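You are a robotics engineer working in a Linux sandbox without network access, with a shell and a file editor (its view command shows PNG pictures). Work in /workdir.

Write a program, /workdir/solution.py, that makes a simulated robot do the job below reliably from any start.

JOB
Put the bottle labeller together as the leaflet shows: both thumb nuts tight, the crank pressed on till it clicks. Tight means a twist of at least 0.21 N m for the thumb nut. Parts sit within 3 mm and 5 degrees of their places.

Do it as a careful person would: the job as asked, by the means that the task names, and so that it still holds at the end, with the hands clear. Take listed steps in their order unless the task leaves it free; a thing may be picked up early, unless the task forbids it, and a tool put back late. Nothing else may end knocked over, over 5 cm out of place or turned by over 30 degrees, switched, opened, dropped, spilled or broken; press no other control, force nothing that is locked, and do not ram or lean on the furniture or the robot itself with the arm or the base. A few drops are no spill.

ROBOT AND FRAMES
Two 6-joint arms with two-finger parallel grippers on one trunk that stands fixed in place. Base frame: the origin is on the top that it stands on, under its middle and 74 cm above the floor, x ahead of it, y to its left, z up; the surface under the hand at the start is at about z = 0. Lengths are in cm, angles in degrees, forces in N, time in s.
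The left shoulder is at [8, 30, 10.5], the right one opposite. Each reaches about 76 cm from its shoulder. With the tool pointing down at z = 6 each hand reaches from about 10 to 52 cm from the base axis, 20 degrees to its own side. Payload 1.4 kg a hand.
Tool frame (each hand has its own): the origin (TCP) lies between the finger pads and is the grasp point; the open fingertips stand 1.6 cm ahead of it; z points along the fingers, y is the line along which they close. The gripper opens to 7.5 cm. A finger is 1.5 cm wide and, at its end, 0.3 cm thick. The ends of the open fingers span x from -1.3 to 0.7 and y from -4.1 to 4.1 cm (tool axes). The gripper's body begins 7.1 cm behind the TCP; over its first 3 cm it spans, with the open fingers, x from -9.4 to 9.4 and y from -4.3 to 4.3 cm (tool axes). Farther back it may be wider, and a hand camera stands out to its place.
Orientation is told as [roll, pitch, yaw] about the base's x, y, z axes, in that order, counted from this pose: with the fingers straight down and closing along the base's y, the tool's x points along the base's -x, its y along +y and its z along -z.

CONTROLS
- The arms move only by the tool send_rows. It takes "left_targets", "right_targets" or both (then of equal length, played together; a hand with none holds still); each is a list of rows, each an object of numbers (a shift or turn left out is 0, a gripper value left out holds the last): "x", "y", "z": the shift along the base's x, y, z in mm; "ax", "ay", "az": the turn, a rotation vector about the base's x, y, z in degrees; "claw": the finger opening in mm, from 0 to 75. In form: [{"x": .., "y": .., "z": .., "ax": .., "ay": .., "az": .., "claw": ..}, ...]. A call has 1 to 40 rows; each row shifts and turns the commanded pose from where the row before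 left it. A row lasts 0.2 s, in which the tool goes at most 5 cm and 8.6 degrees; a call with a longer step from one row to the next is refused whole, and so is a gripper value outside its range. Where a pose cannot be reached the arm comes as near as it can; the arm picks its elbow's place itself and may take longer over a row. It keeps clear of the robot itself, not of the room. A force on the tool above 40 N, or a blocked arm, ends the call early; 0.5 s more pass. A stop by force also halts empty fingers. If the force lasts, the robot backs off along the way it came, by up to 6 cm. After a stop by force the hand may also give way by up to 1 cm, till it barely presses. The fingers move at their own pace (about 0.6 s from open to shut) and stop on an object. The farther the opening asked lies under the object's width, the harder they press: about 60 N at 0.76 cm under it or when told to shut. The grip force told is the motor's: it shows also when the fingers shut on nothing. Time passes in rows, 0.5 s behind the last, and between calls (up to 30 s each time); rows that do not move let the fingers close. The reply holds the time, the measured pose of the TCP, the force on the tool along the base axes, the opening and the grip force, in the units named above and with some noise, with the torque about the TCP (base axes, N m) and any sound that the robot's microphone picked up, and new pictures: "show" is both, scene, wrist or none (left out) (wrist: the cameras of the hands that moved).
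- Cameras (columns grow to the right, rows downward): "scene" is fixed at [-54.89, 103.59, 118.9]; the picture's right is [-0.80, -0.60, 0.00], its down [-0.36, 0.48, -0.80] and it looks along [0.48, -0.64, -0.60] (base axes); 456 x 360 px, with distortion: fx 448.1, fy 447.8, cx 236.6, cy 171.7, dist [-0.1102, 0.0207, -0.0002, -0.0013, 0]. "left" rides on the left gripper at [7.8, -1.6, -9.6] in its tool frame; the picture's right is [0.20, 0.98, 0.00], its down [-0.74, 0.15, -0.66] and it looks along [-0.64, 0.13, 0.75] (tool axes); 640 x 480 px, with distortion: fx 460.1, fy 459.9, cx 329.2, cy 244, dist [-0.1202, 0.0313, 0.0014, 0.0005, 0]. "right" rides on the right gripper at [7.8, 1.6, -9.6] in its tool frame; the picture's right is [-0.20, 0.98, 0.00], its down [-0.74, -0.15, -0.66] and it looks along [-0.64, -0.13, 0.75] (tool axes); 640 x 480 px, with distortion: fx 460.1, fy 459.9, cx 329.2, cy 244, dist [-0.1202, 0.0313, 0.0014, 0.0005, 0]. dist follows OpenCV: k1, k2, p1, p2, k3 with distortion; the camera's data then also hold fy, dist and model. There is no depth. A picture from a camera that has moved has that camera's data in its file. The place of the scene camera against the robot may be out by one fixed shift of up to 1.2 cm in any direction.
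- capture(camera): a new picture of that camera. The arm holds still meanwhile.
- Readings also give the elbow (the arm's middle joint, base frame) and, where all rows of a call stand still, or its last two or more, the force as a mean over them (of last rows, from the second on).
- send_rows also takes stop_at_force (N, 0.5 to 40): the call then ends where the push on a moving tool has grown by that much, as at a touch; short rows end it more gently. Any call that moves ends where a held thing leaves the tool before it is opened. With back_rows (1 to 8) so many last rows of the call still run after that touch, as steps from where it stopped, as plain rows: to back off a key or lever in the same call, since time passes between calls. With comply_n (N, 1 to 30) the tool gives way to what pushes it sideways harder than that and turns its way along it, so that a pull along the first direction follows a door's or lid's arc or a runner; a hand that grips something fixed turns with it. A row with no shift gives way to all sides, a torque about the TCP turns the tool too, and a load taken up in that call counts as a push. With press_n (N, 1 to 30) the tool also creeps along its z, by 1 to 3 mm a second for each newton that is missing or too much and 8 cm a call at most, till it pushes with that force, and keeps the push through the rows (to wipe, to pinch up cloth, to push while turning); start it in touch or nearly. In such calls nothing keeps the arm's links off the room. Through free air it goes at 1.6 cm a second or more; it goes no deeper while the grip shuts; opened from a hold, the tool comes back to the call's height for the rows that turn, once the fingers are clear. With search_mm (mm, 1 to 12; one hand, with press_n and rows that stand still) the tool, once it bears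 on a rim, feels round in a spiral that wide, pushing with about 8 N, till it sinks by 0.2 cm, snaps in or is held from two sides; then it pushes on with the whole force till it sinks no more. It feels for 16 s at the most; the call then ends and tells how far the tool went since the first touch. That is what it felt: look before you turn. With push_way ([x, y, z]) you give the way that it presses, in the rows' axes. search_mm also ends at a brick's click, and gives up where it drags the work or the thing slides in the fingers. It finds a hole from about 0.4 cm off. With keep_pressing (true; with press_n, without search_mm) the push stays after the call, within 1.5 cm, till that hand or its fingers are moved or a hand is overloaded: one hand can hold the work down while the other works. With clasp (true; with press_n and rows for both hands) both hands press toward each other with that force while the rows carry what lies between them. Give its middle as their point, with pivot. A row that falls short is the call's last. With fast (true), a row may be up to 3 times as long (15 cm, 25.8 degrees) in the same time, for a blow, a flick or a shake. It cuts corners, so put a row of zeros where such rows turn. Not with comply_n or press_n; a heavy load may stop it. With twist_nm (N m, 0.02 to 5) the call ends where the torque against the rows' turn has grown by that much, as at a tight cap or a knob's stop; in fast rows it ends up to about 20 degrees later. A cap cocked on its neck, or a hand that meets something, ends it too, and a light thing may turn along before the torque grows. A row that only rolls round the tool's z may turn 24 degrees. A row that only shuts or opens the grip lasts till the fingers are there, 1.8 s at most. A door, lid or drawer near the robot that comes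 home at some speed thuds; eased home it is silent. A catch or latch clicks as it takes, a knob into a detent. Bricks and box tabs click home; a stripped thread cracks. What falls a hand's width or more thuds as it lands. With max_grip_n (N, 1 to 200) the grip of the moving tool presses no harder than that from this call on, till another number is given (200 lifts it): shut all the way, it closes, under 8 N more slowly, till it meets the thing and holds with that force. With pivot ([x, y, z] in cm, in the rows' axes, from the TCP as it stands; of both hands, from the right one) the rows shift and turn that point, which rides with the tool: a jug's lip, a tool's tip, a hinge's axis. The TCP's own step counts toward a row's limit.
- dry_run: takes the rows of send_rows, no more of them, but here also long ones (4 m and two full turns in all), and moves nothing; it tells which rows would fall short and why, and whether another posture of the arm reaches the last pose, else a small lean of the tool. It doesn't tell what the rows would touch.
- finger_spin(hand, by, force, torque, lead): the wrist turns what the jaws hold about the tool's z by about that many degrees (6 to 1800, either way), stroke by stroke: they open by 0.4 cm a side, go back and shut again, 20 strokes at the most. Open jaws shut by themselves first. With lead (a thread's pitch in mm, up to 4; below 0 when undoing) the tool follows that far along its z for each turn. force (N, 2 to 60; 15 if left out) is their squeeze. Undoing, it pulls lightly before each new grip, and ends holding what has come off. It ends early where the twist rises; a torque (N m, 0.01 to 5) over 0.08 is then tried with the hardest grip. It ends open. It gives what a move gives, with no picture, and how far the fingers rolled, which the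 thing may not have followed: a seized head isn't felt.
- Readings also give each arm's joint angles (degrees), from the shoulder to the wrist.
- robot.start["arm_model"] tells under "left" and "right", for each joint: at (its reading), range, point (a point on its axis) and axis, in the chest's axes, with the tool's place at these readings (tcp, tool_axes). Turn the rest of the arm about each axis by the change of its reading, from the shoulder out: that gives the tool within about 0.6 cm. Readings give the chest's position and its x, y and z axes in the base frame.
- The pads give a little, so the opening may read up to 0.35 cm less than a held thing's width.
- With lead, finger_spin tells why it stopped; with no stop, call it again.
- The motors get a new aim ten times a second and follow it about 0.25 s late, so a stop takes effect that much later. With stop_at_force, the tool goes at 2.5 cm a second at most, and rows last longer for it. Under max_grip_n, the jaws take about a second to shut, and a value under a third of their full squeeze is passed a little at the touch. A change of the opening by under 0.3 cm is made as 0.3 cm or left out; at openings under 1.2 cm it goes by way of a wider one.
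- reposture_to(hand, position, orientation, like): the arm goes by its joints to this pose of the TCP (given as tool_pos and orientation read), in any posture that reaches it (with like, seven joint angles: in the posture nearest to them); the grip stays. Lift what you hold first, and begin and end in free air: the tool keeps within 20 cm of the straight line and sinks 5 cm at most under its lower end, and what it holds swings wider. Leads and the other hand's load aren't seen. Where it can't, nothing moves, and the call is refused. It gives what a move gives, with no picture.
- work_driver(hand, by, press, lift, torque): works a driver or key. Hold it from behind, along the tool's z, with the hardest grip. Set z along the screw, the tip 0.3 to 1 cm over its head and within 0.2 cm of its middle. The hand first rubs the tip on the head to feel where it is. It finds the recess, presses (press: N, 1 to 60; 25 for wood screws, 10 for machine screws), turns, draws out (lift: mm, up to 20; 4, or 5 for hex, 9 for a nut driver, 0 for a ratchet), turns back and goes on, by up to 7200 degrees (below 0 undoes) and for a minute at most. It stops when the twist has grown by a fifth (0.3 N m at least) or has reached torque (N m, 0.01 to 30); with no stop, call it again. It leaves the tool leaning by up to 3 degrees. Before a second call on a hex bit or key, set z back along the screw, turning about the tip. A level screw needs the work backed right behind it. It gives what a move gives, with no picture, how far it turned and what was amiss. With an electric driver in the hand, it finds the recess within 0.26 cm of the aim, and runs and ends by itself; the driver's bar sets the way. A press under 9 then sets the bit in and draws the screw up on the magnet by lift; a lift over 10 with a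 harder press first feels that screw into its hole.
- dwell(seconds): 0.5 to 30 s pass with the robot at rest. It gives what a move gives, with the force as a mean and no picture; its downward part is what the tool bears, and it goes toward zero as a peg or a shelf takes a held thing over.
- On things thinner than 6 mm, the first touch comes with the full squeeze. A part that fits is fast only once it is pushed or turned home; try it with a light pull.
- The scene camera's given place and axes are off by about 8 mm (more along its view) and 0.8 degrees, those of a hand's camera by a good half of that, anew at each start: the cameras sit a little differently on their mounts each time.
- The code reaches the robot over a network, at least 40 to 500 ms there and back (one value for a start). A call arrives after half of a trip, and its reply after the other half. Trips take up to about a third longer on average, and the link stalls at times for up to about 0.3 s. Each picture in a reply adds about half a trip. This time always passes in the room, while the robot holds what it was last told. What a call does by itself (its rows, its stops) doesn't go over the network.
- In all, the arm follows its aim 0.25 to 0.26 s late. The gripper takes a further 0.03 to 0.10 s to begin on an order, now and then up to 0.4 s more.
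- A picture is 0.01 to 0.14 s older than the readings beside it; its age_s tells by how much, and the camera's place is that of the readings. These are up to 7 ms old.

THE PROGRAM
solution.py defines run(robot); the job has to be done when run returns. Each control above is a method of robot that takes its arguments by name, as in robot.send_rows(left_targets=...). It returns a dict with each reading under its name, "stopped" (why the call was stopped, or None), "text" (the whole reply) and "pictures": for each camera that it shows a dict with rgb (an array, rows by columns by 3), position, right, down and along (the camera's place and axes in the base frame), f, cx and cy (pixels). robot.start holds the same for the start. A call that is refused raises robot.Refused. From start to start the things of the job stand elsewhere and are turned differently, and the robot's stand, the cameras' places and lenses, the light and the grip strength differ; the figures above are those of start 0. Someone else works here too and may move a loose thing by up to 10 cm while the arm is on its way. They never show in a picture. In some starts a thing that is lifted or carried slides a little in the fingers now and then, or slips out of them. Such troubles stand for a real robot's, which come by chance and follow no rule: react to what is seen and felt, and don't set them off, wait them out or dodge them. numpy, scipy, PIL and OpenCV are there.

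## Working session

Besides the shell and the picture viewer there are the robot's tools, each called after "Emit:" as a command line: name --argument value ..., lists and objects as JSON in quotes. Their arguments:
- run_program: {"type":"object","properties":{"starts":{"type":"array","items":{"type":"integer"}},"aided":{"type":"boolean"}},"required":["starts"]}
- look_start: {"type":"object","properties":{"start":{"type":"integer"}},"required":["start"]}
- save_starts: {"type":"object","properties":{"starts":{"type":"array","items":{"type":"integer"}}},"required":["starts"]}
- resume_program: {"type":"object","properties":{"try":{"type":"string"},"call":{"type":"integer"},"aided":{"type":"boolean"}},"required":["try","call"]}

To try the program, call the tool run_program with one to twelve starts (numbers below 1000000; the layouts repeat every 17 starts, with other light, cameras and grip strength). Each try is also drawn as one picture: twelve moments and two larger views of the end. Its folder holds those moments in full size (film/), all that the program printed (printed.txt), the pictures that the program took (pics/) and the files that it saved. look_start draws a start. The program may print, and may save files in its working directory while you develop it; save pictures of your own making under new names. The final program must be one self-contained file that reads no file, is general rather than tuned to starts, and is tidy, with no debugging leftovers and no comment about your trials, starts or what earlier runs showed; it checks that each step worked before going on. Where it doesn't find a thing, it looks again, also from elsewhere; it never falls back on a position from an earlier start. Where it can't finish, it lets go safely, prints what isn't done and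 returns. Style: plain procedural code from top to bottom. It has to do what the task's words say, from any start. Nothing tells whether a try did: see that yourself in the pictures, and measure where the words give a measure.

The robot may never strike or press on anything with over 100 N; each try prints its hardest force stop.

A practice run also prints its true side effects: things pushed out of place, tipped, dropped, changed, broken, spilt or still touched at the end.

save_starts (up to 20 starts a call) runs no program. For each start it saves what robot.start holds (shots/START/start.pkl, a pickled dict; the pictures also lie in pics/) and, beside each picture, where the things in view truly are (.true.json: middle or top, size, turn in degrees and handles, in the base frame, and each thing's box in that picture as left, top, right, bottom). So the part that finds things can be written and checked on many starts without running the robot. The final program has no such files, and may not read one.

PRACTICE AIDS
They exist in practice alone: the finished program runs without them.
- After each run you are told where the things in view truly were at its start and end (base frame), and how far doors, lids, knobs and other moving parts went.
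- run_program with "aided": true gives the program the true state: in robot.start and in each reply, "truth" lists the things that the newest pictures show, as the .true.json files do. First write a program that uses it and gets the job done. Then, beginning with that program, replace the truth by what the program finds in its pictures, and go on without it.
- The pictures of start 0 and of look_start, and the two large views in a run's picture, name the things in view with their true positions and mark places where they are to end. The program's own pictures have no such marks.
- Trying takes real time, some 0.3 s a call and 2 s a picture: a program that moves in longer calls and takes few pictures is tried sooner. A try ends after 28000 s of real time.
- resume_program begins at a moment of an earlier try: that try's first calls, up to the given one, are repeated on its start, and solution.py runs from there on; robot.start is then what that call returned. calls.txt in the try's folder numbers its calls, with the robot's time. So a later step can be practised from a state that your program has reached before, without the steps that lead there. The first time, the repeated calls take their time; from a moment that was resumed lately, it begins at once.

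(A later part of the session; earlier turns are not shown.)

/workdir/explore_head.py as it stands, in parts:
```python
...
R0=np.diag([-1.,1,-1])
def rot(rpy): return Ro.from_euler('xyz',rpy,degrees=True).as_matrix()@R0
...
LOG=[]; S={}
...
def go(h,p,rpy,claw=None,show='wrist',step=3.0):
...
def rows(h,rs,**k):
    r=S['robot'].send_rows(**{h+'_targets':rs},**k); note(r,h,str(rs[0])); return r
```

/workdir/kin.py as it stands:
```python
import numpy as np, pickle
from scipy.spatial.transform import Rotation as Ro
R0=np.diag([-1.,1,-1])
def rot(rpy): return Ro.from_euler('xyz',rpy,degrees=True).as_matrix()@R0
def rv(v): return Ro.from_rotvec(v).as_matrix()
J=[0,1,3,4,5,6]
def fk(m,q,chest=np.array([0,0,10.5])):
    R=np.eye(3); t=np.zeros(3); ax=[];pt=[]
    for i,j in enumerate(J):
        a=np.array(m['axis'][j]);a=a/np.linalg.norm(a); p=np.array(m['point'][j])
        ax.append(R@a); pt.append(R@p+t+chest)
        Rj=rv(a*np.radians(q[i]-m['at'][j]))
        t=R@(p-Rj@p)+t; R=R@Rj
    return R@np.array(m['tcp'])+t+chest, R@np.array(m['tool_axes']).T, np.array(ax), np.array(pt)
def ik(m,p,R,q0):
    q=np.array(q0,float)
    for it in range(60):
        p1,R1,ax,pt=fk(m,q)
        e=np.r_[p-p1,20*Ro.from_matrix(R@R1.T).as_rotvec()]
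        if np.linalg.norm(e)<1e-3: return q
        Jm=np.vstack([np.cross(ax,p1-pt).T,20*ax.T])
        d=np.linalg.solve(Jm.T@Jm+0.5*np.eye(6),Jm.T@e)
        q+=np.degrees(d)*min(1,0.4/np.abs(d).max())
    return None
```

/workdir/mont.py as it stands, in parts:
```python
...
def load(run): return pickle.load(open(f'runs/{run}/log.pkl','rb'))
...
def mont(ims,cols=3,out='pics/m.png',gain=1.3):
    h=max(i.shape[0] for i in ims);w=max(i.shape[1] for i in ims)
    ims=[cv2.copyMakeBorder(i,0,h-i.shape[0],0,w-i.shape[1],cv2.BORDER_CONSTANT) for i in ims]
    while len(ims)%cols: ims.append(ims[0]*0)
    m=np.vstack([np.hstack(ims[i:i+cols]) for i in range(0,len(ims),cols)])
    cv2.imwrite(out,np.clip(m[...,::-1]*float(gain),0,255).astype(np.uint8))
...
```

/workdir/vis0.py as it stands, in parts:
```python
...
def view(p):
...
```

View /workdir/pics/m.png

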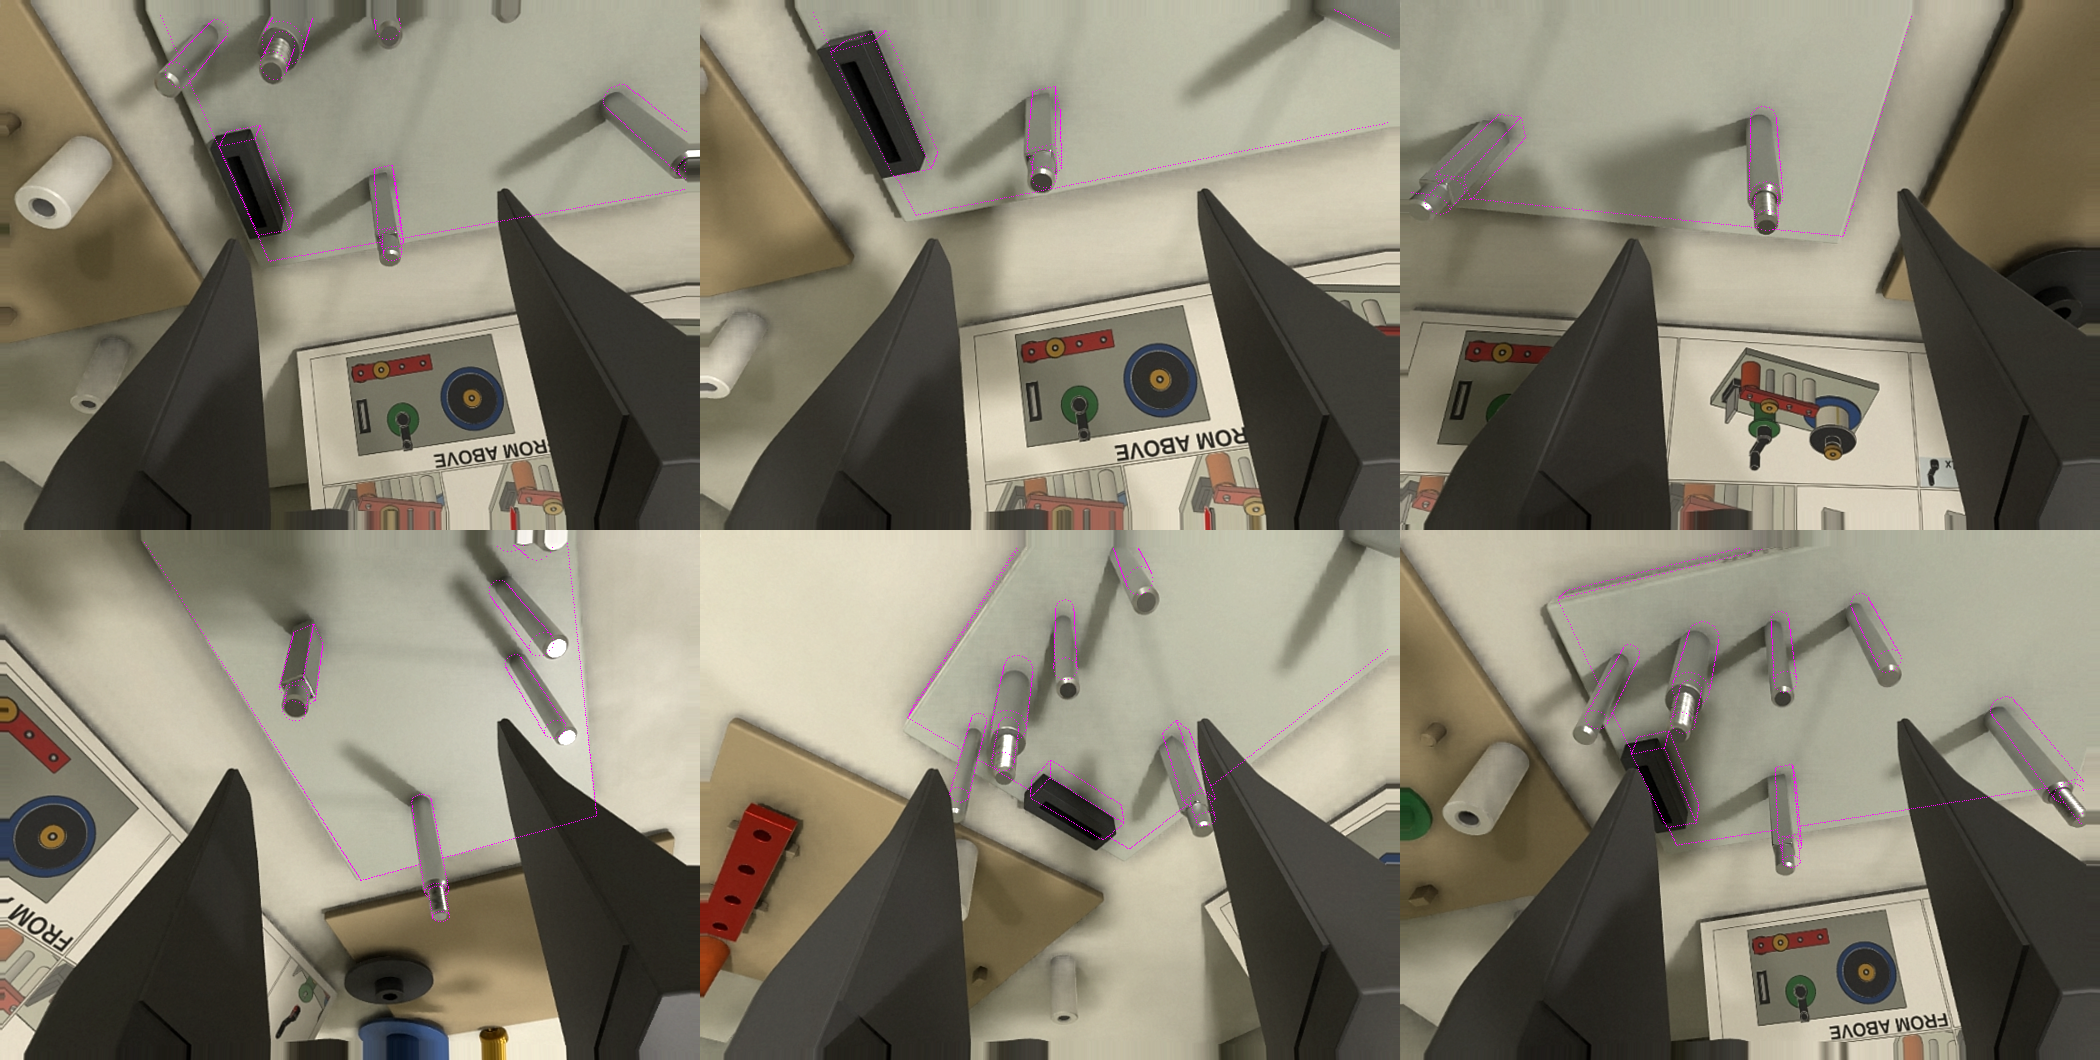

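```bash
cd /workdir; cat > plan_views.py <<'E'
from kin import *
s=pickle.load(open('shots/0/start.pkl','rb')); m=s['arm_model']['right']
rng=np.random.default_rng(1)
cur=(np.array([30,-22,15.]),[0,0,0]); q=ik(m,cur[0],R0,[0,20,80,75,90,0]); out=[]
while len(out)<26:
    rpy=[rng.uniform(-25,25),rng.uniform(-30,15),rng.uniform(-70,110)]
    if len(out)%2: rpy[:2]=[0,0]
    R=rot(rpy); tgt=np.array([rng.uniform(31,36),rng.uniform(-23,-14),3])
    al=R@np.array([-.5,-.13,.85]); d=rng.uniform(19,27)
    p=tgt-al*d-R@np.array([7.8,1.6,-9.6])
    if p[2]<13.5: continue
    r0=Ro.from_matrix(R@rot(cur[1]).T).as_rotvec(); ok=True; qq=q
    for s_ in np.linspace(0.1,1,10):
        qq=ik(m,cur[0]+(p-cur[0])*s_,rv(r0*s_)@rot(cur[1]),qq)
        if qq is None or qq[3]>86 or abs(qq[5])>112 or qq[2]<15: ok=False;break
    if ok:
        q=qq; cur=(p,rpy); out.append((np.round(p,1).tolist(),np.round(rpy).tolist()))
print('VIEWS=',out)
E
python3 plan_views.py > views.txt; cat explore_head.py views.txt - > solution.py <<'E'
def run(robot):
    S['robot']=robot; S['last']=robot.start; LOG.append(robot.start)
    h='right'
    p=robot.start['right_tool_pos']
    go(h,[26,-40,15],[0,0,0],show='none')
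    go(h,[30,-22,15],[0,0,0])
    for p,o in VIEWS:
        r=go(h,p,o); r['cmd']=(p,o)
    go(h,[30,-22,15],[0,0,0],show='none')
    go(h,[15,-8,12],[0,0,0],show='none')
    go(h,[14,-8,5],[0,0,0])
    for c in (55,35,20,0):
        rows(h,[{'claw':c},{},{}],show='wrist')
    pickle.dump(LOG,open('log.pkl','wb'))
    print('\n'*40)
E
```

```text
(no output)
```

Emit:
run_program --starts '[0,9,5,15]' --aided true

```text
start 0: the program ran to its end; ended at 85 s after 35 calls; force stops 0; side effects: none; picture: runs/005_start0/film.png
truly, at the start (base frame, cm): reel plate middle [48.3, 25.6, 1.8], turned -165.0 degrees; label reel middle [24.9, 24.9, 3.1], turned -79.0 degrees; reel cover middle [45.1, 11.8, 1.9], turned -1.0 degrees; guide roller middle [33.8, -33.8, 3.3], turned -133.0 degrees; guide roller middle [48.4, -41.1, 2.5], turned -111.0 degrees; press roller middle [23.8, -55.2, 3.3], turned -72.0 degrees; bridge bar middle [23.6, -43.7, 2.0], turned -87.0 degrees; peel plate middle [40.6, -53.9, 3.6], turned -87.0 degrees; winding spool middle [35.4, -42.9, 3.5], turned -169.0 degrees; thumb nut middle [38.7, 28.3, 1.2], turned 111.0 degrees; crank middle [45.9, -57.9, 1.5], turned -98.0 degrees; parts board middle [32.7, -45.3, 1.1], turned -87.0 degrees; parts board middle [34.5, 14.9, 0.4], turned -92.0 degrees; labeller deck middle [34.5, -15.0, 4.8], turned -90.0 degrees; leaflet middle [60.9, -6.9, 13.3], turned -89.0 degrees
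truly, at the end (base frame, cm): reel plate middle [48.3, 25.6, 1.8], turned -165.0 degrees; label reel middle [24.9, 24.9, 3.1], turned -79.0 degrees; reel cover middle [45.1, 11.8, 1.9], turned -1.0 degrees; guide roller middle [33.8, -33.8, 3.3], turned -133.0 degrees; guide roller middle [48.4, -41.1, 2.5], turned -111.0 degrees; press roller middle [23.8, -55.2, 3.3], turned -72.0 degrees; bridge bar middle [23.6, -43.7, 2.0], turned -87.0 degrees; thumb nut middle [38.7, 28.3, 1.2], turned 111.0 degrees; parts board middle [34.5, 14.9, 0.4], turned -92.0 degrees; labeller deck middle [34.5, -15.0, 4.8], turned -90.0 degrees; leaflet middle [60.9, -6.9, 13.3], turned -89.0 degrees; parts board middle [32.7, -45.3, 1.1], turned -87.0 degrees
, 25.0] right [26.17, -15.78, 13.77] [-13.9, -2.7, 24.4] F [0.4, 1.3, 0.8] q [41.6, 4.7, 0.0, 97.5, 79.5, 104.0, 17.8] []
20 go [30.8, -20.6, 14.8] [0.0, 0.0, 98.0] right [30.61, -20.54, 14.43] [0.4, 0.6, 97.7] F [-0.8, 0.7, -0.4] q [30.2, 1.7, 0.0, 98.6, 80.3, 90.5, -67.6] []
21 go [33.0, -21.2, 15.0] [-3.0, 10.0, 80.0] right [32.58, -21.26, 14.87] [-3.0, 9.7, 80.2] F [-1.4, -0.9, -0.1] q [30.6, 10.1, 0.0, 90.6, 83.4, 99.4, -49.5] []
22 go [31.0, -25.0, 15.4] [0.0, 0.0, 57.0] right [30.98, -24.82, 15.19] [0.1, 0.6, 57.2] F [1.2, 0.1, 0.7] q [18.1, 4.0, 0.0, 94.4, 82.1, 90.3, -39.1] []
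23 go [30.5, -20.9, 14.7] [-2.0, 1.0, 85.0] right [30.29, -20.75, 14.49] [-1.7, 0.9, 84.4] F [1.4, 0.2, 0.4] q [29.9, 1.5, 0.0, 98.7, 78.9, 91.7, -54.5] []
24 go [30.8, -25.1, 15.2] [0.0, 0.0, 65.0] right [30.49, -25.19, 14.71] [0.0, 0.7, 65.3] F [0.0, 1.0, -1.3] q [18.7, 1.7, 0.0, 98.0, 80.8, 90.5, -46.6] []
25 go [26.5, -19.3, 14.6] [2.0, -2.0, 35.0] right [26.48, -19.58, 14.4] [1.9, -1.2, 34.8] F [1.2, -0.3, 0.7] q [26.9, -0.5, 0.0, 100.6, 78.9, 87.9, -7.9] []
26 go [28.9, -19.8, 16.2] [0.0, 0.0, 77.0] right [28.48, -19.76, 15.8] [0.1, -0.1, 76.3] F [-1.0, -0.8, -0.2] q [31.6, 1.3, 0.0, 95.8, 82.9, 89.9, -44.7] []
27 go [28.9, -15.6, 15.8] [24.0, 8.0, -68.0] right [28.6, -15.47, 15.82] [23.6, 8.4, -67.9] F [1.7, -0.7, 1.1] q [17.5, -22.7, 0.0, 121.5, 58.1, 80.5, 89.1] []
28 go [26.6, -19.4, 15.0] [0.0, 0.0, -9.0] right [26.3, -19.21, 14.83] [0.4, 0.3, -9.6] F [-1.0, -0.2, -0.7] q [21.9, -1.1, 0.0, 100.5, 80.7, 89.5, 31.5] []
29 go [30, -22, 15] [0, 0, 0] right [29.83, -21.96, 14.77] [0.2, 0.0, -0.4] F [-1.1, -0.5, -0.5] q [15.7, 4.7, 0.0, 94.6, 80.7, 89.8, 16.1] []
30 go [15, -8, 12] [0, 0, 0] right [14.79, -8.13, 12.19] [1.0, 0.2, 0.0] F [0.2, -0.2, 2.1] q [58.4, -4.3, 0.0, 109.5, 74.1, 89.3, 58.4] []
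31 go [14, -8, 5] [0, 0, 0] right [13.86, -7.78, 5.28] [1.0, 0.3, -0.1] F [0.4, -0.1, 0.9] q [60.6, -2.1, 0.0, 123.4, 58.0, 89.3, 60.7] []
32 {'claw': 55} right [13.85, -7.85, 5.1] [0.4, 0.2, 0.0] F [0.3, 0.1, -0.4] q [60.8, -1.7, 0.0, 123.4, 58.1, 89.6, 60.8] []
33 {'claw': 35} right [13.87, -7.87, 5.07] [0.3, 0.1, 0.0] F [0.5, -0.4, 0.4] q [60.8, -1.7, 0.0, 123.4, 58.0, 89.8, 60.8] []
34 {'claw': 20} right [13.86, -7.87, 5.07] [0.3, 0.1, 0.0] F [0.1, 1.2, -0.1] q [60.8, -1.7, 0.0, 123.5, 58.0, 89.7, 60.8] []
35 {'claw': 0} right [13.82, -7.86, 5.06] [0.2, -0.1, 0.1] F [0.5, 0.3, 0.5] q [61.0, -1.7, 0.0, 123.5, 58.1, 90.0, 61.0] []

start 9: the program ran to its end; ended at 84 s after 35 calls; force stops 0; side effects: none; picture: runs/005_start9/film.png
truly, at the start (base frame, cm): reel plate middle [39.6, 26.2, 1.8], turned -129.0 degrees; label reel middle [21.5, 20.2, 3.1], turned 17.0 degrees; reel cover middle [41.2, 9.3, 1.9], turned -50.0 degrees; guide roller middle [29.3, -37.9, 3.3], turned -6.0 degrees; guide roller middle [51.0, -40.6, 1.1], turned -89.0 degrees; press roller middle [36.9, -50.7, 3.3], turned 127.0 degrees; bridge bar middle [25.5, -42.0, 2.0], turned -90.0 degrees; peel plate middle [42.0, -53.0, 3.6], turned -90.0 degrees; winding spool middle [40.3, -38.4, 3.5], turned 159.0 degrees; thumb nut middle [27.5, 13.2, 1.5], turned 90.0 degrees; thumb nut middle [30.9, 7.9, 1.5], turned -80.0 degrees; crank middle [40.5, -31.1, 1.4], turned -6.0 degrees; parts board middle [34.5, -44.0, 1.1], turned -90.0 degrees; parts board middle [33.4, 12.6, 0.4], turned -92.0 degrees; leaflet middle [58.4, 1.0, 13.3], turned -89.0 degrees; labeller deck middle [34.5, -15.0, 4.8], turned -90.0 degrees
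truly, at the end (base frame, cm): reel plate middle [39.6, 26.2, 1.8], turned -129.0 degrees; label reel middle [21.5, 20.2, 3.1], turned 17.0 degrees; reel cover middle [41.2, 9.3, 1.9], turned -50.0 degrees; guide roller middle [29.3, -37.9, 3.3], turned -6.0 degrees; guide roller middle [51.0, -40.6, 1.1], turned -89.0 degrees; bridge bar middle [25.5, -42.0, 2.0], turned -90.0 degrees; peel plate middle [42.0, -53.0, 3.6], turned -90.0 degrees; winding spool middle [40.3, -38.4, 3.5], turned 159.0 degrees; thumb nut middle [27.5, 13.2, 1.5], turned 90.0 degrees; thumb nut middle [30.9, 7.9, 1.5], turned -80.0 degrees; crank middle [40.5, -31.1, 1.4], turned -6.0 degrees; parts board middle [33.4, 12.6, 0.4], turned -92.0 degrees; labeller deck middle [34.5, -15.0, 4.8], turned -90.0 degrees; leaflet middle [58.4, 1.0, 13.3], turned -89.0 degrees; parts board middle [34.5, -44.0, 1.1], turned -90.0 degrees
.0] right [25.91, -15.81, 13.73] [-13.7, -2.7, 24.2] F [1.0, 1.3, 1.5] q [41.7, 4.3, 0.0, 98.0, 79.4, 103.8, 18.1] []
20 go [30.8, -20.6, 14.8] [0.0, 0.0, 98.0] right [30.55, -20.54, 14.41] [0.4, 0.5, 97.6] F [-1.5, -0.5, -1.6] q [30.1, 1.6, 0.0, 98.7, 80.3, 90.3, -67.5] []
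21 go [33.0, -21.2, 15.0] [-3.0, 10.0, 80.0] right [32.69, -21.06, 14.86] [-3.1, 9.4, 80.1] F [-1.1, -0.6, -0.2] q [30.7, 10.3, 0.0, 90.2, 83.3, 99.2, -49.3] []
22 go [31.0, -25.0, 15.4] [0.0, 0.0, 57.0] right [30.79, -24.83, 15.2] [0.1, 0.6, 57.5] F [1.8, 1.2, 0.9] q [18.3, 3.6, 0.0, 94.9, 82.0, 90.4, -39.2] []
23 go [30.5, -20.9, 14.7] [-2.0, 1.0, 85.0] right [30.2, -20.76, 14.47] [-1.5, 1.0, 84.3] F [-0.3, 0.5, 0.7] q [29.9, 1.6, 0.0, 98.8, 79.1, 91.7, -54.4] []
24 go [30.8, -25.1, 15.2] [0.0, 0.0, 65.0] right [30.6, -25.06, 15.04] [-0.2, 0.3, 65.2] F [-1.5, 0.5, -0.5] q [18.9, 1.7, 0.0, 97.2, 81.1, 90.4, -46.3] []
25 go [26.5, -19.3, 14.6] [2.0, -2.0, 35.0] right [26.37, -19.33, 14.52] [1.8, -1.6, 35.1] F [2.2, -0.1, 0.0] q [27.6, -0.9, 0.0, 100.6, 78.8, 88.0, -7.4] []
26 go [28.9, -19.8, 16.2] [0.0, 0.0, 77.0] right [28.65, -19.63, 16.04] [0.1, -0.2, 76.3] F [-0.2, -0.1, -0.1] q [31.6, 1.8, 0.0, 94.7, 83.5, 89.8, -44.7] []
27 go [28.9, -15.6, 15.8] [24.0, 8.0, -68.0] right [28.76, -15.52, 15.71] [23.8, 8.3, -67.9] F [1.0, -0.2, 0.7] q [17.2, -22.6, 0.0, 121.7, 57.6, 80.4, 88.8] []
28 go [26.6, -19.4, 15.0] [0.0, 0.0, -9.0] right [26.34, -19.32, 14.79] [0.4, 0.3, -9.5] F [1.3, -0.9, -0.7] q [21.6, -1.1, 0.0, 100.6, 80.6, 89.5, 31.1] []
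29 go [30, -22, 15] [0, 0, 0] right [29.4, -22.13, 14.71] [0.1, 0.1, -0.5] F [-0.9, -0.5, -0.3] q [15.7, 3.8, 0.0, 95.6, 80.6, 89.9, 16.2] []
30 go [15, -8, 12] [0, 0, 0] right [14.76, -7.86, 12.0] [0.4, 0.3, 0.0] F [-0.5, 0.0, 0.6] q [59.0, -3.4, 0.0, 109.1, 74.1, 89.6, 59.0] []
31 go [14, -8, 5] [0, 0, 0] right [13.87, -7.81, 5.13] [0.7, 0.2, 0.0] F [0.1, -0.6, 1.3] q [60.8, -1.9, 0.0, 123.6, 57.9, 89.5, 60.8] []
32 {'claw': 55} right [13.82, -7.9, 5.02] [0.5, 0.3, 0.0] F [-0.6, -1.0, 0.7] q [60.8, -1.8, 0.0, 123.7, 57.8, 89.5, 60.8] []
33 {'claw': 35} right [13.82, -7.94, 4.93] [0.4, 0.1, 0.0] F [0.3, -0.7, -0.6] q [60.8, -1.8, 0.0, 124.0, 57.6, 89.7, 60.8] []
34 {'claw': 20} right [13.75, -7.92, 4.93] [0.4, 0.0, 0.1] F [0.2, -0.3, 0.7] q [61.0, -1.9, 0.0, 124.0, 57.6, 89.8, 60.9] []
35 {'claw': 0} right [13.83, -7.96, 4.89] [0.3, 0.1, -0.2] F [0.4, -0.6, 0.7] q [60.7, -1.7, 0.0, 123.9, 57.6, 89.7, 60.9] []

start 5: the program ran to its end; ended at 89 s after 35 calls; force stops 0; side effects: none; picture: runs/005_start5/film.png
truly, at the start (base frame, cm): reel plate middle [42.3, 22.9, 1.8], turned -45.0 degrees; reel cover middle [20.3, 5.4, 1.5], turned -10.0 degrees; press roller middle [30.6, -52.5, 3.3], turned 171.0 degrees; peel plate middle [40.0, -58.8, 3.6], turned -86.0 degrees; winding spool middle [37.4, -41.1, 3.5], turned 86.0 degrees; thumb nut middle [25.5, 22.7, 0.8], turned 0.0 degrees; crank middle [43.1, -51.5, 1.8], turned -9.0 degrees; labeller deck middle [34.5, -20.0, 4.8], turned -90.0 degrees; parts board middle [34.5, 9.0, 0.4], turned -90.0 degrees; parts board middle [31.9, -50.3, 1.1], turned -86.0 degrees; leaflet middle [60.8, -12.5, 13.3], turned -87.0 degrees; purple roll-on bottle middle [53.8, 23.5, -23.2],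 turned -86.0 degrees; orange ball cup middle [45.3, 23.5, -26.2], turned -90.0 degrees; green roll-on bottle middle [53.8, 15.0, -23.2], turned -82.0 degrees; purple ball cup middle [45.3, 15.0, -26.2], turned -90.0 degrees; parts board middle [45.3, 15.0, -27.3], turned -90.0 degrees
truly, at the end (base frame, cm): reel plate middle [42.3, 22.9, 1.8], turned -45.0 degrees; label reel middle [32.3, 0.1, 3.1], turned -177.0 degrees; reel cover middle [20.3, 5.4, 1.5], turned -10.0 degrees; press roller middle [30.6, -52.5, 3.3], turned 171.0 degrees; peel plate middle [40.0, -58.8, 3.6], turned -86.0 degrees; winding spool middle [37.4, -41.1, 3.5], turned 86.0 degrees; thumb nut middle [25.5, 22.7, 0.8], turned 0.0 degrees; labeller deck middle [34.5, -20.0, 4.8], turned -90.0 degrees; parts board middle [34.5, 9.0, 0.4], turned -90.0 degrees; purple roll-on bottle middle [53.8, 23.5, -23.2], turned -86.0 degrees; orange ball cup middle [45.3, 23.5, -26.2], turned -90.0 degrees; green roll-on bottle middle [53.8, 15.0, -23.2], turned -82.0 degrees; purple ball cup middle [45.3, 15.0, -26.2], turned -90.0 degrees; parts board middle [45.3, 15.0, -27.3], turned -90.0 degrees; orange roll-on bottle middle [53.8, 6.5, -23.2], turned -101.0 degrees; green ball cup middle [45.3, 6.5, -26.2], turned -90.0 degrees
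ight [26.16, -15.85, 13.8] [-13.9, -2.5, 24.6] F [0.6, 0.1, 0.5] q [41.5, 4.8, 0.0, 97.4, 79.6, 104.0, 17.4] []
20 go [30.8, -20.6, 14.8] [0.0, 0.0, 98.0] right [30.6, -20.56, 14.44] [0.1, 0.5, 97.7] F [-0.4, -0.2, -0.4] q [30.2, 1.4, 0.0, 98.9, 80.0, 90.4, -67.6] []
21 go [33.0, -21.2, 15.0] [-3.0, 10.0, 80.0] right [32.78, -21.1, 14.74] [-3.2, 9.7, 80.0] F [-1.6, -1.3, 0.3] q [30.7, 10.5, 0.0, 90.3, 83.1, 99.4, -49.2] []
22 go [31.0, -25.0, 15.4] [0.0, 0.0, 57.0] right [30.83, -24.81, 15.13] [-0.1, 0.5, 57.3] F [0.8, 0.1, -0.7] q [18.3, 3.6, 0.0, 95.1, 81.7, 90.4, -39.0] []
23 go [30.5, -20.9, 14.7] [-2.0, 1.0, 85.0] right [30.28, -20.79, 14.41] [-1.7, 1.0, 84.5] F [1.4, 0.0, 0.9] q [29.9, 1.4, 0.0, 99.1, 78.7, 91.8, -54.6] []
24 go [30.8, -25.1, 15.2] [0.0, 0.0, 65.0] right [30.62, -24.96, 14.94] [-0.4, 0.2, 65.5] F [-0.6, 0.0, -0.2] q [19.1, 1.6, 0.0, 97.5, 80.7, 90.4, -46.4] []
25 go [26.5, -19.3, 14.6] [2.0, -2.0, 35.0] right [26.47, -19.32, 14.4] [1.5, -1.6, 35.0] F [1.3, -0.5, 1.2] q [27.7, -0.7, 0.0, 100.8, 78.5, 88.3, -7.3] []
26 go [28.9, -19.8, 16.2] [0.0, 0.0, 77.0] right [28.58, -19.76, 15.94] [0.1, 0.0, 76.6] F [-0.7, -1.4, -1.1] q [31.6, 1.5, 0.0, 95.2, 83.3, 89.9, -45.0] []
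27 go [28.9, -15.6, 15.8] [24.0, 8.0, -68.0] right [28.77, -15.6, 15.6] [23.7, 8.2, -67.9] F [1.0, -0.5, 0.4] q [17.1, -22.6, 0.0, 121.9, 57.5, 80.5, 88.6] []
28 go [26.6, -19.4, 15.0] [0.0, 0.0, -9.0] right [26.33, -19.28, 14.73] [0.5, 0.0, -9.6] F [-1.3, -1.4, -0.2] q [21.8, -1.4, 0.0, 100.9, 80.2, 89.6, 31.4] []
29 go [30, -22, 15] [0, 0, 0] right [29.67, -21.68, 14.83] [0.1, -0.1, -0.3] F [-1.2, -0.5, -1.0] q [16.4, 4.5, 0.0, 94.6, 80.7, 90.0, 16.7] []
30 go [15, -8, 12] [0, 0, 0] right [14.92, -7.82, 11.96] [0.7, 0.3, -0.3] F [0.6, 0.4, 0.3] q [58.5, -3.3, 0.0, 109.1, 73.8, 89.3, 58.9] []
31 go [14, -8, 5] [0, 0, 0] right [13.83, -7.75, 5.17] [0.7, 0.3, -0.4] F [-0.3, 0.2, -0.5] q [60.8, -1.8, 0.0, 123.4, 57.9, 89.4, 61.1] []
32 {'claw': 55} right [13.82, -7.82, 4.95] [0.1, 0.3, -0.4] F [-0.3, 0.1, 0.3] q [60.9, -1.3, 0.0, 123.4, 58.0, 89.7, 61.3] []
33 {'claw': 35} right [13.83, -7.86, 4.91] [0.0, 0.2, -0.3] F [-0.1, -0.2, 0.3] q [61.0, -1.3, 0.0, 123.5, 57.9, 89.9, 61.2] []
34 {'claw': 20} right [13.85, -7.87, 4.91] [0.0, 0.2, -0.4] F [0.6, -0.5, -0.2] q [60.9, -1.3, 0.0, 123.5, 57.9, 89.8, 61.2] []
35 {'claw': 0} right [13.84, -7.87, 4.91] [0.0, 0.2, -0.4] F [0.3, 0.4, 1.2] q [60.9, -1.3, 0.0, 123.5, 57.9, 89.8, 61.3] []

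start 15: the program ran to its end; ended at 88 s after 35 calls; force stops 0; side effects: none; picture: runs/005_start15/film.png
truly, at the start (base frame, cm): reel plate middle [40.2, 25.5, 1.8], turned 135.0 degrees; label reel middle [24.2, 3.1, 3.1], turned 173.0 degrees; reel cover middle [35.5, 5.1, 1.9], turned -90.0 degrees; guide roller middle [36.8, -33.5, 3.3], turned 115.0 degrees; guide roller middle [37.0, -43.8, 3.3], turned -68.0 degrees; press roller middle [42.9, -59.6, 1.5], turned -16.0 degrees; bridge bar middle [26.3, -40.8, 2.0], turned -94.0 degrees; peel plate middle [42.0, -52.9, 3.6], turned -94.0 degrees; winding spool middle [43.7, -35.5, 3.5], turned -94.0 degrees; thumb nut middle [20.5, 13.9, 1.5], turned 44.0 degrees; thumb nut middle [20.9, 25.7, 0.8], turned -119.0 degrees; crank middle [25.7, -54.7, 1.5], turned -94.0 degrees; parts board middle [35.1, -43.4, 1.1], turned -94.0 degrees; parts board middle [28.7, 12.0, 0.4], turned -90.0 degrees; labeller deck middle [34.5, -15.0, 4.8], turned -90.0 degrees; leaflet middle [60.4, -6.2, 13.3], turned -85.0 degrees
truly, at the end (base frame, cm): reel plate middle [40.2, 25.5, 1.8], turned 135.0 degrees; label reel middle [24.2, 3.1, 3.1], turned 173.0 degrees; reel cover middle [35.5, 5.1, 1.9], turned -90.0 degrees; guide roller middle [36.8, -33.5, 3.3], turned 115.0 degrees; bridge bar middle [26.3, -40.8, 2.0], turned -94.0 degrees; winding spool middle [43.7, -35.5, 3.5], turned -94.0 degrees; thumb nut middle [20.5, 13.9, 1.5], turned 44.0 degrees; thumb nut middle [20.9, 25.7, 0.8], turned -119.0 degrees; labeller deck middle [34.5, -15.0, 4.8], turned -90.0 degrees; parts board middle [28.7, 12.0, 0.4], turned -90.0 degrees; leaflet middle [60.4, -6.2, 13.3],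 turned -85.0 degrees; parts board middle [35.1, -43.4, 1.1], turned -94.0 degrees
5.0] right [26.09, -15.85, 13.79] [-14.0, -2.6, 24.6] F [1.2, 0.1, -0.4] q [41.6, 4.5, 0.0, 97.6, 79.5, 104.1, 17.5] []
20 go [30.8, -20.6, 14.8] [0.0, 0.0, 98.0] right [30.64, -20.41, 14.25] [0.1, 0.5, 97.7] F [-0.3, 1.1, 1.3] q [30.4, 1.6, 0.0, 99.1, 79.6, 90.4, -67.3] []
21 go [33.0, -21.2, 15.0] [-3.0, 10.0, 80.0] right [32.73, -20.97, 14.8] [-3.0, 9.6, 80.2] F [-1.5, -1.1, 0.1] q [30.8, 10.6, 0.0, 90.1, 83.3, 99.2, -49.3] []
22 go [31.0, -25.0, 15.4] [0.0, 0.0, 57.0] right [30.87, -24.74, 15.21] [0.1, 0.3, 57.6] F [0.6, 1.0, 0.3] q [18.4, 3.6, 0.0, 94.7, 81.9, 90.2, -39.2] []
23 go [30.5, -20.9, 14.7] [-2.0, 1.0, 85.0] right [30.38, -20.77, 14.47] [-1.4, 0.9, 84.4] F [1.9, -1.0, 0.4] q [29.6, 1.9, 0.0, 98.4, 79.1, 91.5, -54.8] []
24 go [30.8, -25.1, 15.2] [0.0, 0.0, 65.0] right [30.71, -24.89, 14.98] [-0.2, 0.1, 65.2] F [-0.7, -0.2, -0.6] q [19.0, 1.9, 0.0, 97.0, 80.9, 90.2, -46.2] []
25 go [26.5, -19.3, 14.6] [2.0, -2.0, 35.0] right [26.47, -19.31, 14.46] [1.9, -1.4, 35.0] F [1.5, -0.1, 0.1] q [27.5, -0.5, 0.0, 100.4, 78.9, 87.9, -7.5] []
26 go [28.9, -19.8, 16.2] [0.0, 0.0, 77.0] right [28.66, -19.73, 16.07] [-0.1, -0.2, 76.3] F [-1.0, -1.2, -0.9] q [31.5, 1.5, 0.0, 94.9, 83.4, 90.0, -44.8] []
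27 go [28.9, -15.6, 15.8] [24.0, 8.0, -68.0] right [28.72, -15.37, 15.64] [23.6, 8.2, -68.0] F [1.0, -0.3, 0.1] q [17.7, -22.5, 0.0, 121.7, 57.6, 80.8, 89.4] []
28 go [26.6, -19.4, 15.0] [0.0, 0.0, -9.0] right [26.36, -19.34, 14.79] [0.3, 0.0, -9.8] F [-1.0, -0.3, -0.4] q [21.6, -1.3, 0.0, 100.6, 80.5, 89.7, 31.4] []
29 go [30, -22, 15] [0, 0, 0] right [29.66, -21.9, 14.84] [0.2, -0.2, -0.3] F [-0.6, 0.5, -0.2] q [16.0, 4.3, 0.0, 94.8, 80.6, 89.9, 16.3] []
30 go [15, -8, 12] [0, 0, 0] right [14.71, -7.93, 12.08] [0.5, 0.3, 0.1] F [0.0, -0.1, 0.9] q [59.0, -3.6, 0.0, 109.1, 74.2, 89.5, 58.9] []
31 go [14, -8, 5] [0, 0, 0] right [13.77, -7.8, 5.04] [0.6, 0.2, 0.0] F [1.0, -0.7, 1.0] q [60.9, -1.8, 0.0, 123.6, 57.8, 89.5, 61.0] []
32 {'claw': 55} right [13.77, -7.81, 5.0] [0.5, 0.3, 0.0] F [-0.8, -1.2, 0.1] q [60.9, -1.7, 0.0, 123.6, 57.8, 89.5, 60.9] []
33 {'claw': 35} right [13.8, -7.83, 4.98] [0.3, 0.0, 0.0] F [0.0, 0.1, 0.8] q [61.1, -1.7, 0.0, 123.7, 57.8, 89.9, 61.1] []
34 {'claw': 20} right [13.81, -7.85, 4.97] [0.3, 0.0, 0.0] F [0.0, 0.3, 0.3] q [61.1, -1.6, 0.0, 123.7, 57.8, 89.8, 61.1] []
35 {'claw': 0} right [13.77, -7.85, 4.87] [0.0, 0.1, 0.0] F [-0.2, -0.5, 0.3] q [61.1, -1.4, 0.0, 123.6, 57.8, 89.8, 61.1] []
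```

```bash
cd /workdir; ls runs
```

```text
002_start1
003_start0
004_start0
005_start0
005_start15
005_start5
005_start9
```

```bash
cd /workdir; python3 -c "
from vis0 import *; from mont import *
L=load('005_start0'); L2=load('005_start15')
mont([view(pic(L[i]))['rgb'] for i in (31,32,33,34,35)]+[view(pic(L2[35]))['rgb']],gain=1.6)
print([L[i]['right_gripper_width'] for i in range(31,36)])
"
```

```text
[7.5, 5.5, 3.5, 2.0, 0.0]
```

View /workdir/pics/m.png

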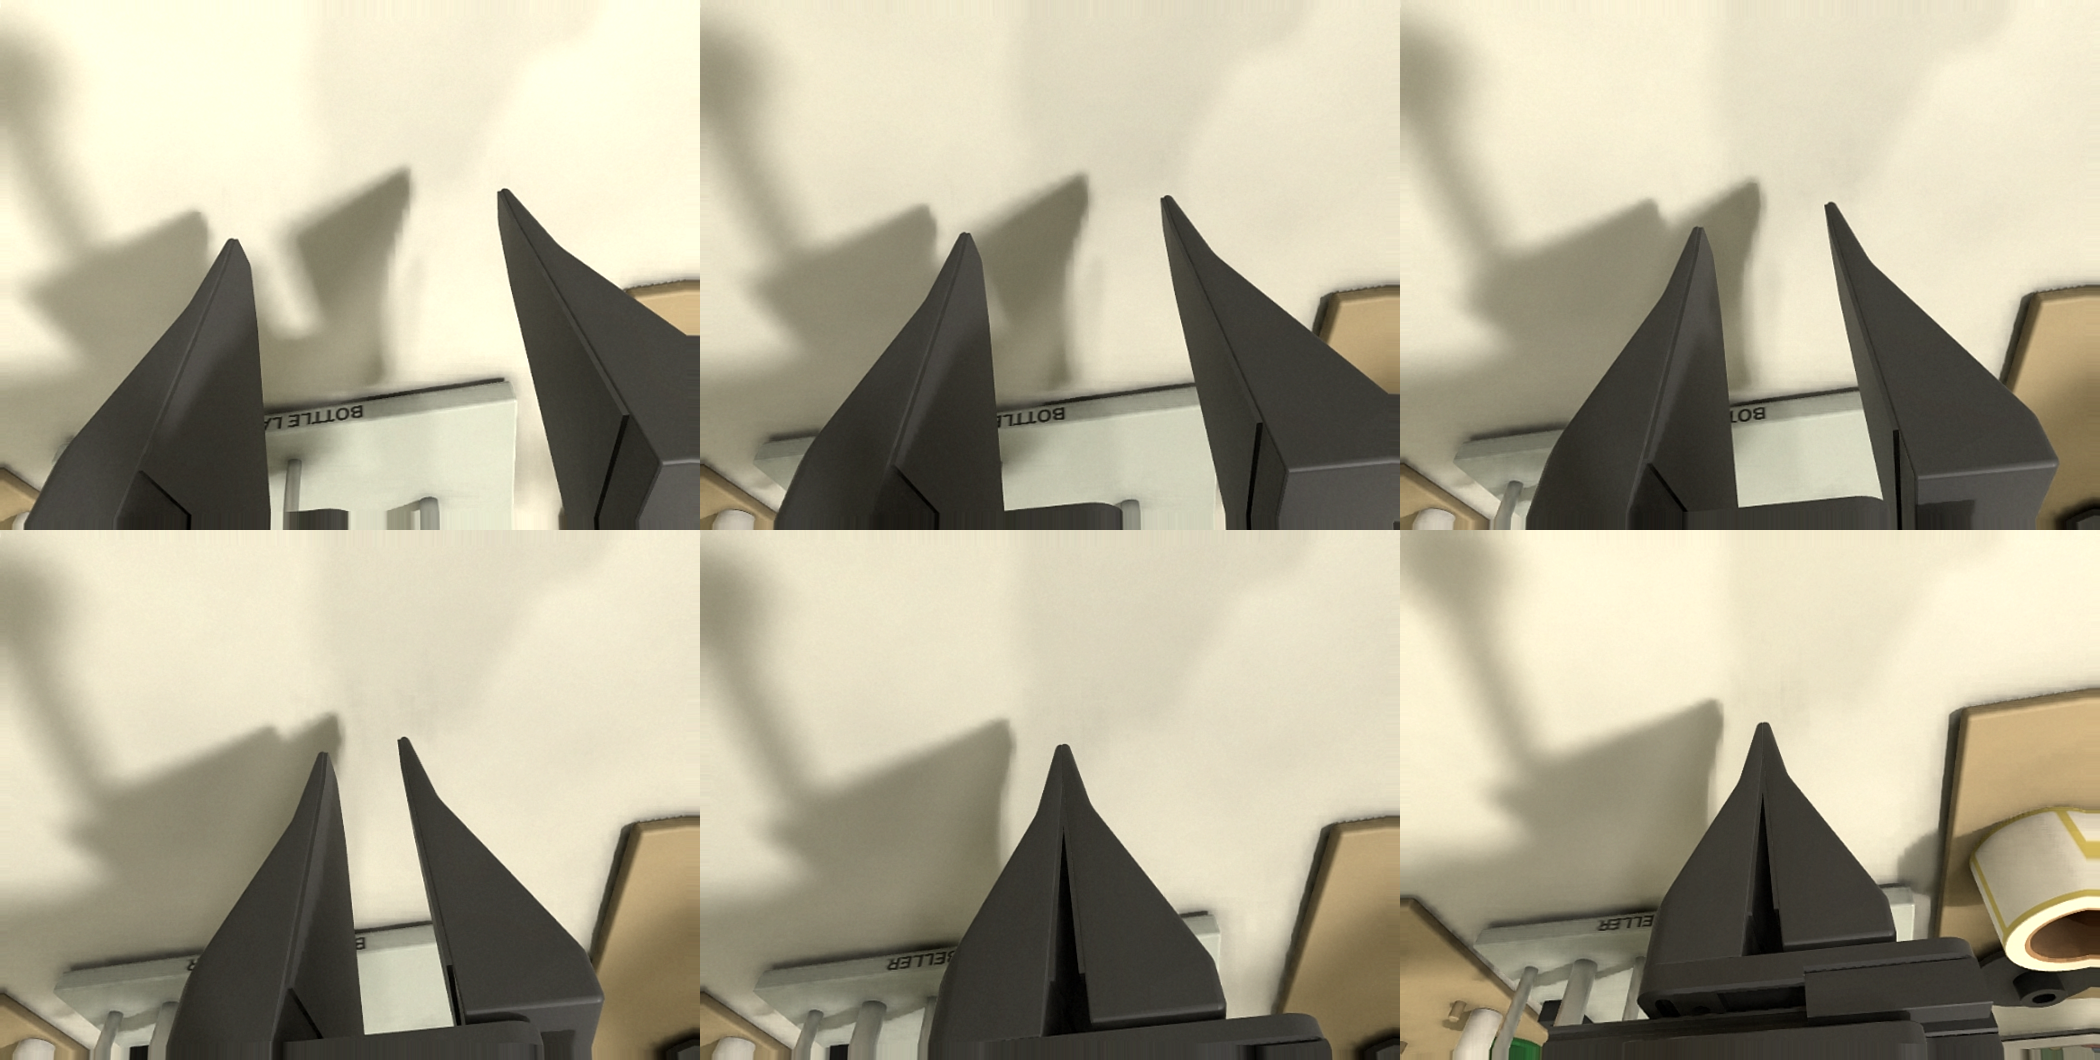

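```bash
cd /workdir; cat > t2.py <<'E'
from vis0 import *; from mont import *; from kin import rot
import pickle
for s in (0,1,2,5,9,15):
    st=pickle.load(open(f'shots/{s}/start.pkl','rb'))
    for h in('left','right'):
        v=view(st['pictures'][h]); R=rot(st[h+'_orientation'])
        print(s,h,np.round(R.T@(v['t']-st[h+'_tool_pos']),2),np.round((R.T@v['R'])[:,2],3),end=' | ')
    print()
res={}
for run in('005_start0','005_start9','005_start5','005_start15'):
    L=load(run); rows={}
    for i in range(31,36):
        r=L[i]; v=view(pic(r)); R=rot(r['right_orientation']); Rc=R.T@v['R']; tc=R.T@(v['t']-r['right_tool_pos']); w=r['right_gripper_width']
        g=v['rgb'].astype(np.float32).mean(2)
        for ang in (35,35.3,35.6,36,37,38,39,40,42,44,46,48,50,53,56,59,62):
            a=np.radians(ang); ys=np.linspace(-0.9,0.7,3000)
            D=np.c_[np.full(3000,-np.sin(a)),ys,np.full(3000,np.cos(a))]@Rc
            u=(v['f']*D[:,:2]/D[:,2:]+v['c']).astype(np.float32)
            pr=cv2.remap(g,u[None,:,0],u[None,:,1],cv2.INTER_LINEAR,borderMode=cv2.BORDER_REPLICATE)[0]
            d=np.diff((pr<70).astype(int)); e=ys[:-1][d!=0]
            if len(e)==4: rows.setdefault(ang,[]).append((w,e))
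    print(run,np.round(tc,2))
    for ang,l in rows.items():
        if len(l)<3: continue
        w=np.array([a for a,_ in l]); E=np.array([b for _,b in l]); out=''
        for k,s in enumerate((-1,-1,1,1)):
            c,rs=np.polyfit(s*w/2,E[:,k],1,full=True)[:2]; Z=1/c[0]; a=np.radians(ang)
            out+=' (%5.2f %5.2f %5.2f)'%(tc[0]-Z*np.sin(a),s*(tc[1]+c[1]*Z),tc[2]+Z*np.cos(a))
        if run in('005_start0','005_start15'): print(ang,len(l),out)
E
python3 t2.py
```

```text
0 left [ 7.81 -1.62 -9.71] [-0.642  0.133  0.755] | 0 right [ 7.83  1.6  -9.59] [-0.642 -0.134  0.755] | 
1 left [ 7.87 -1.62 -9.71] [-0.644  0.133  0.754] | 1 right [ 7.81  1.64 -9.57] [-0.644 -0.132  0.754] | 
2 left [ 7.83 -1.7  -9.71] [-0.644  0.135  0.753] | 2 right [ 7.84  1.68 -9.59] [-0.643 -0.132  0.754] | 
5 left [ 7.84 -1.62 -9.7 ] [-0.64   0.135  0.756] | 5 right [ 7.77  1.62 -9.57] [-0.641 -0.132  0.756] | 
9 left [ 7.84 -1.65 -9.7 ] [-0.642  0.134  0.755] | 9 right [ 7.85  1.63 -9.59] [-0.642 -0.133  0.755] | 
15 left [ 7.79 -1.63 -9.74] [-0.642  0.132  0.755] | 15 right [ 7.88  1.64 -9.57] [-0.643 -0.134  0.754] | 
005_start0 [ 7.8   1.59 -9.61]
42 3  (-0.18  1.22 -0.75) (-0.92 -0.38  0.08) (-1.20  0.18  0.39) ( 0.62  1.00 -1.64)
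46 4  ( 0.53  1.10 -2.59) (-1.86 -0.18 -0.28) (-1.92  0.21 -0.22) ( 0.65  1.44 -2.71)
005_start9 [ 7.8   1.65 -9.6 ]
005_start5 [ 7.8   1.62 -9.6 ]
005_start15 [ 7.83  1.61 -9.61]
44 3  ( 0.74  1.21 -2.27) ( 0.66 -1.52 -2.18) (31.10 -5.96 -33.71) (-37.47 18.76 37.30)
```

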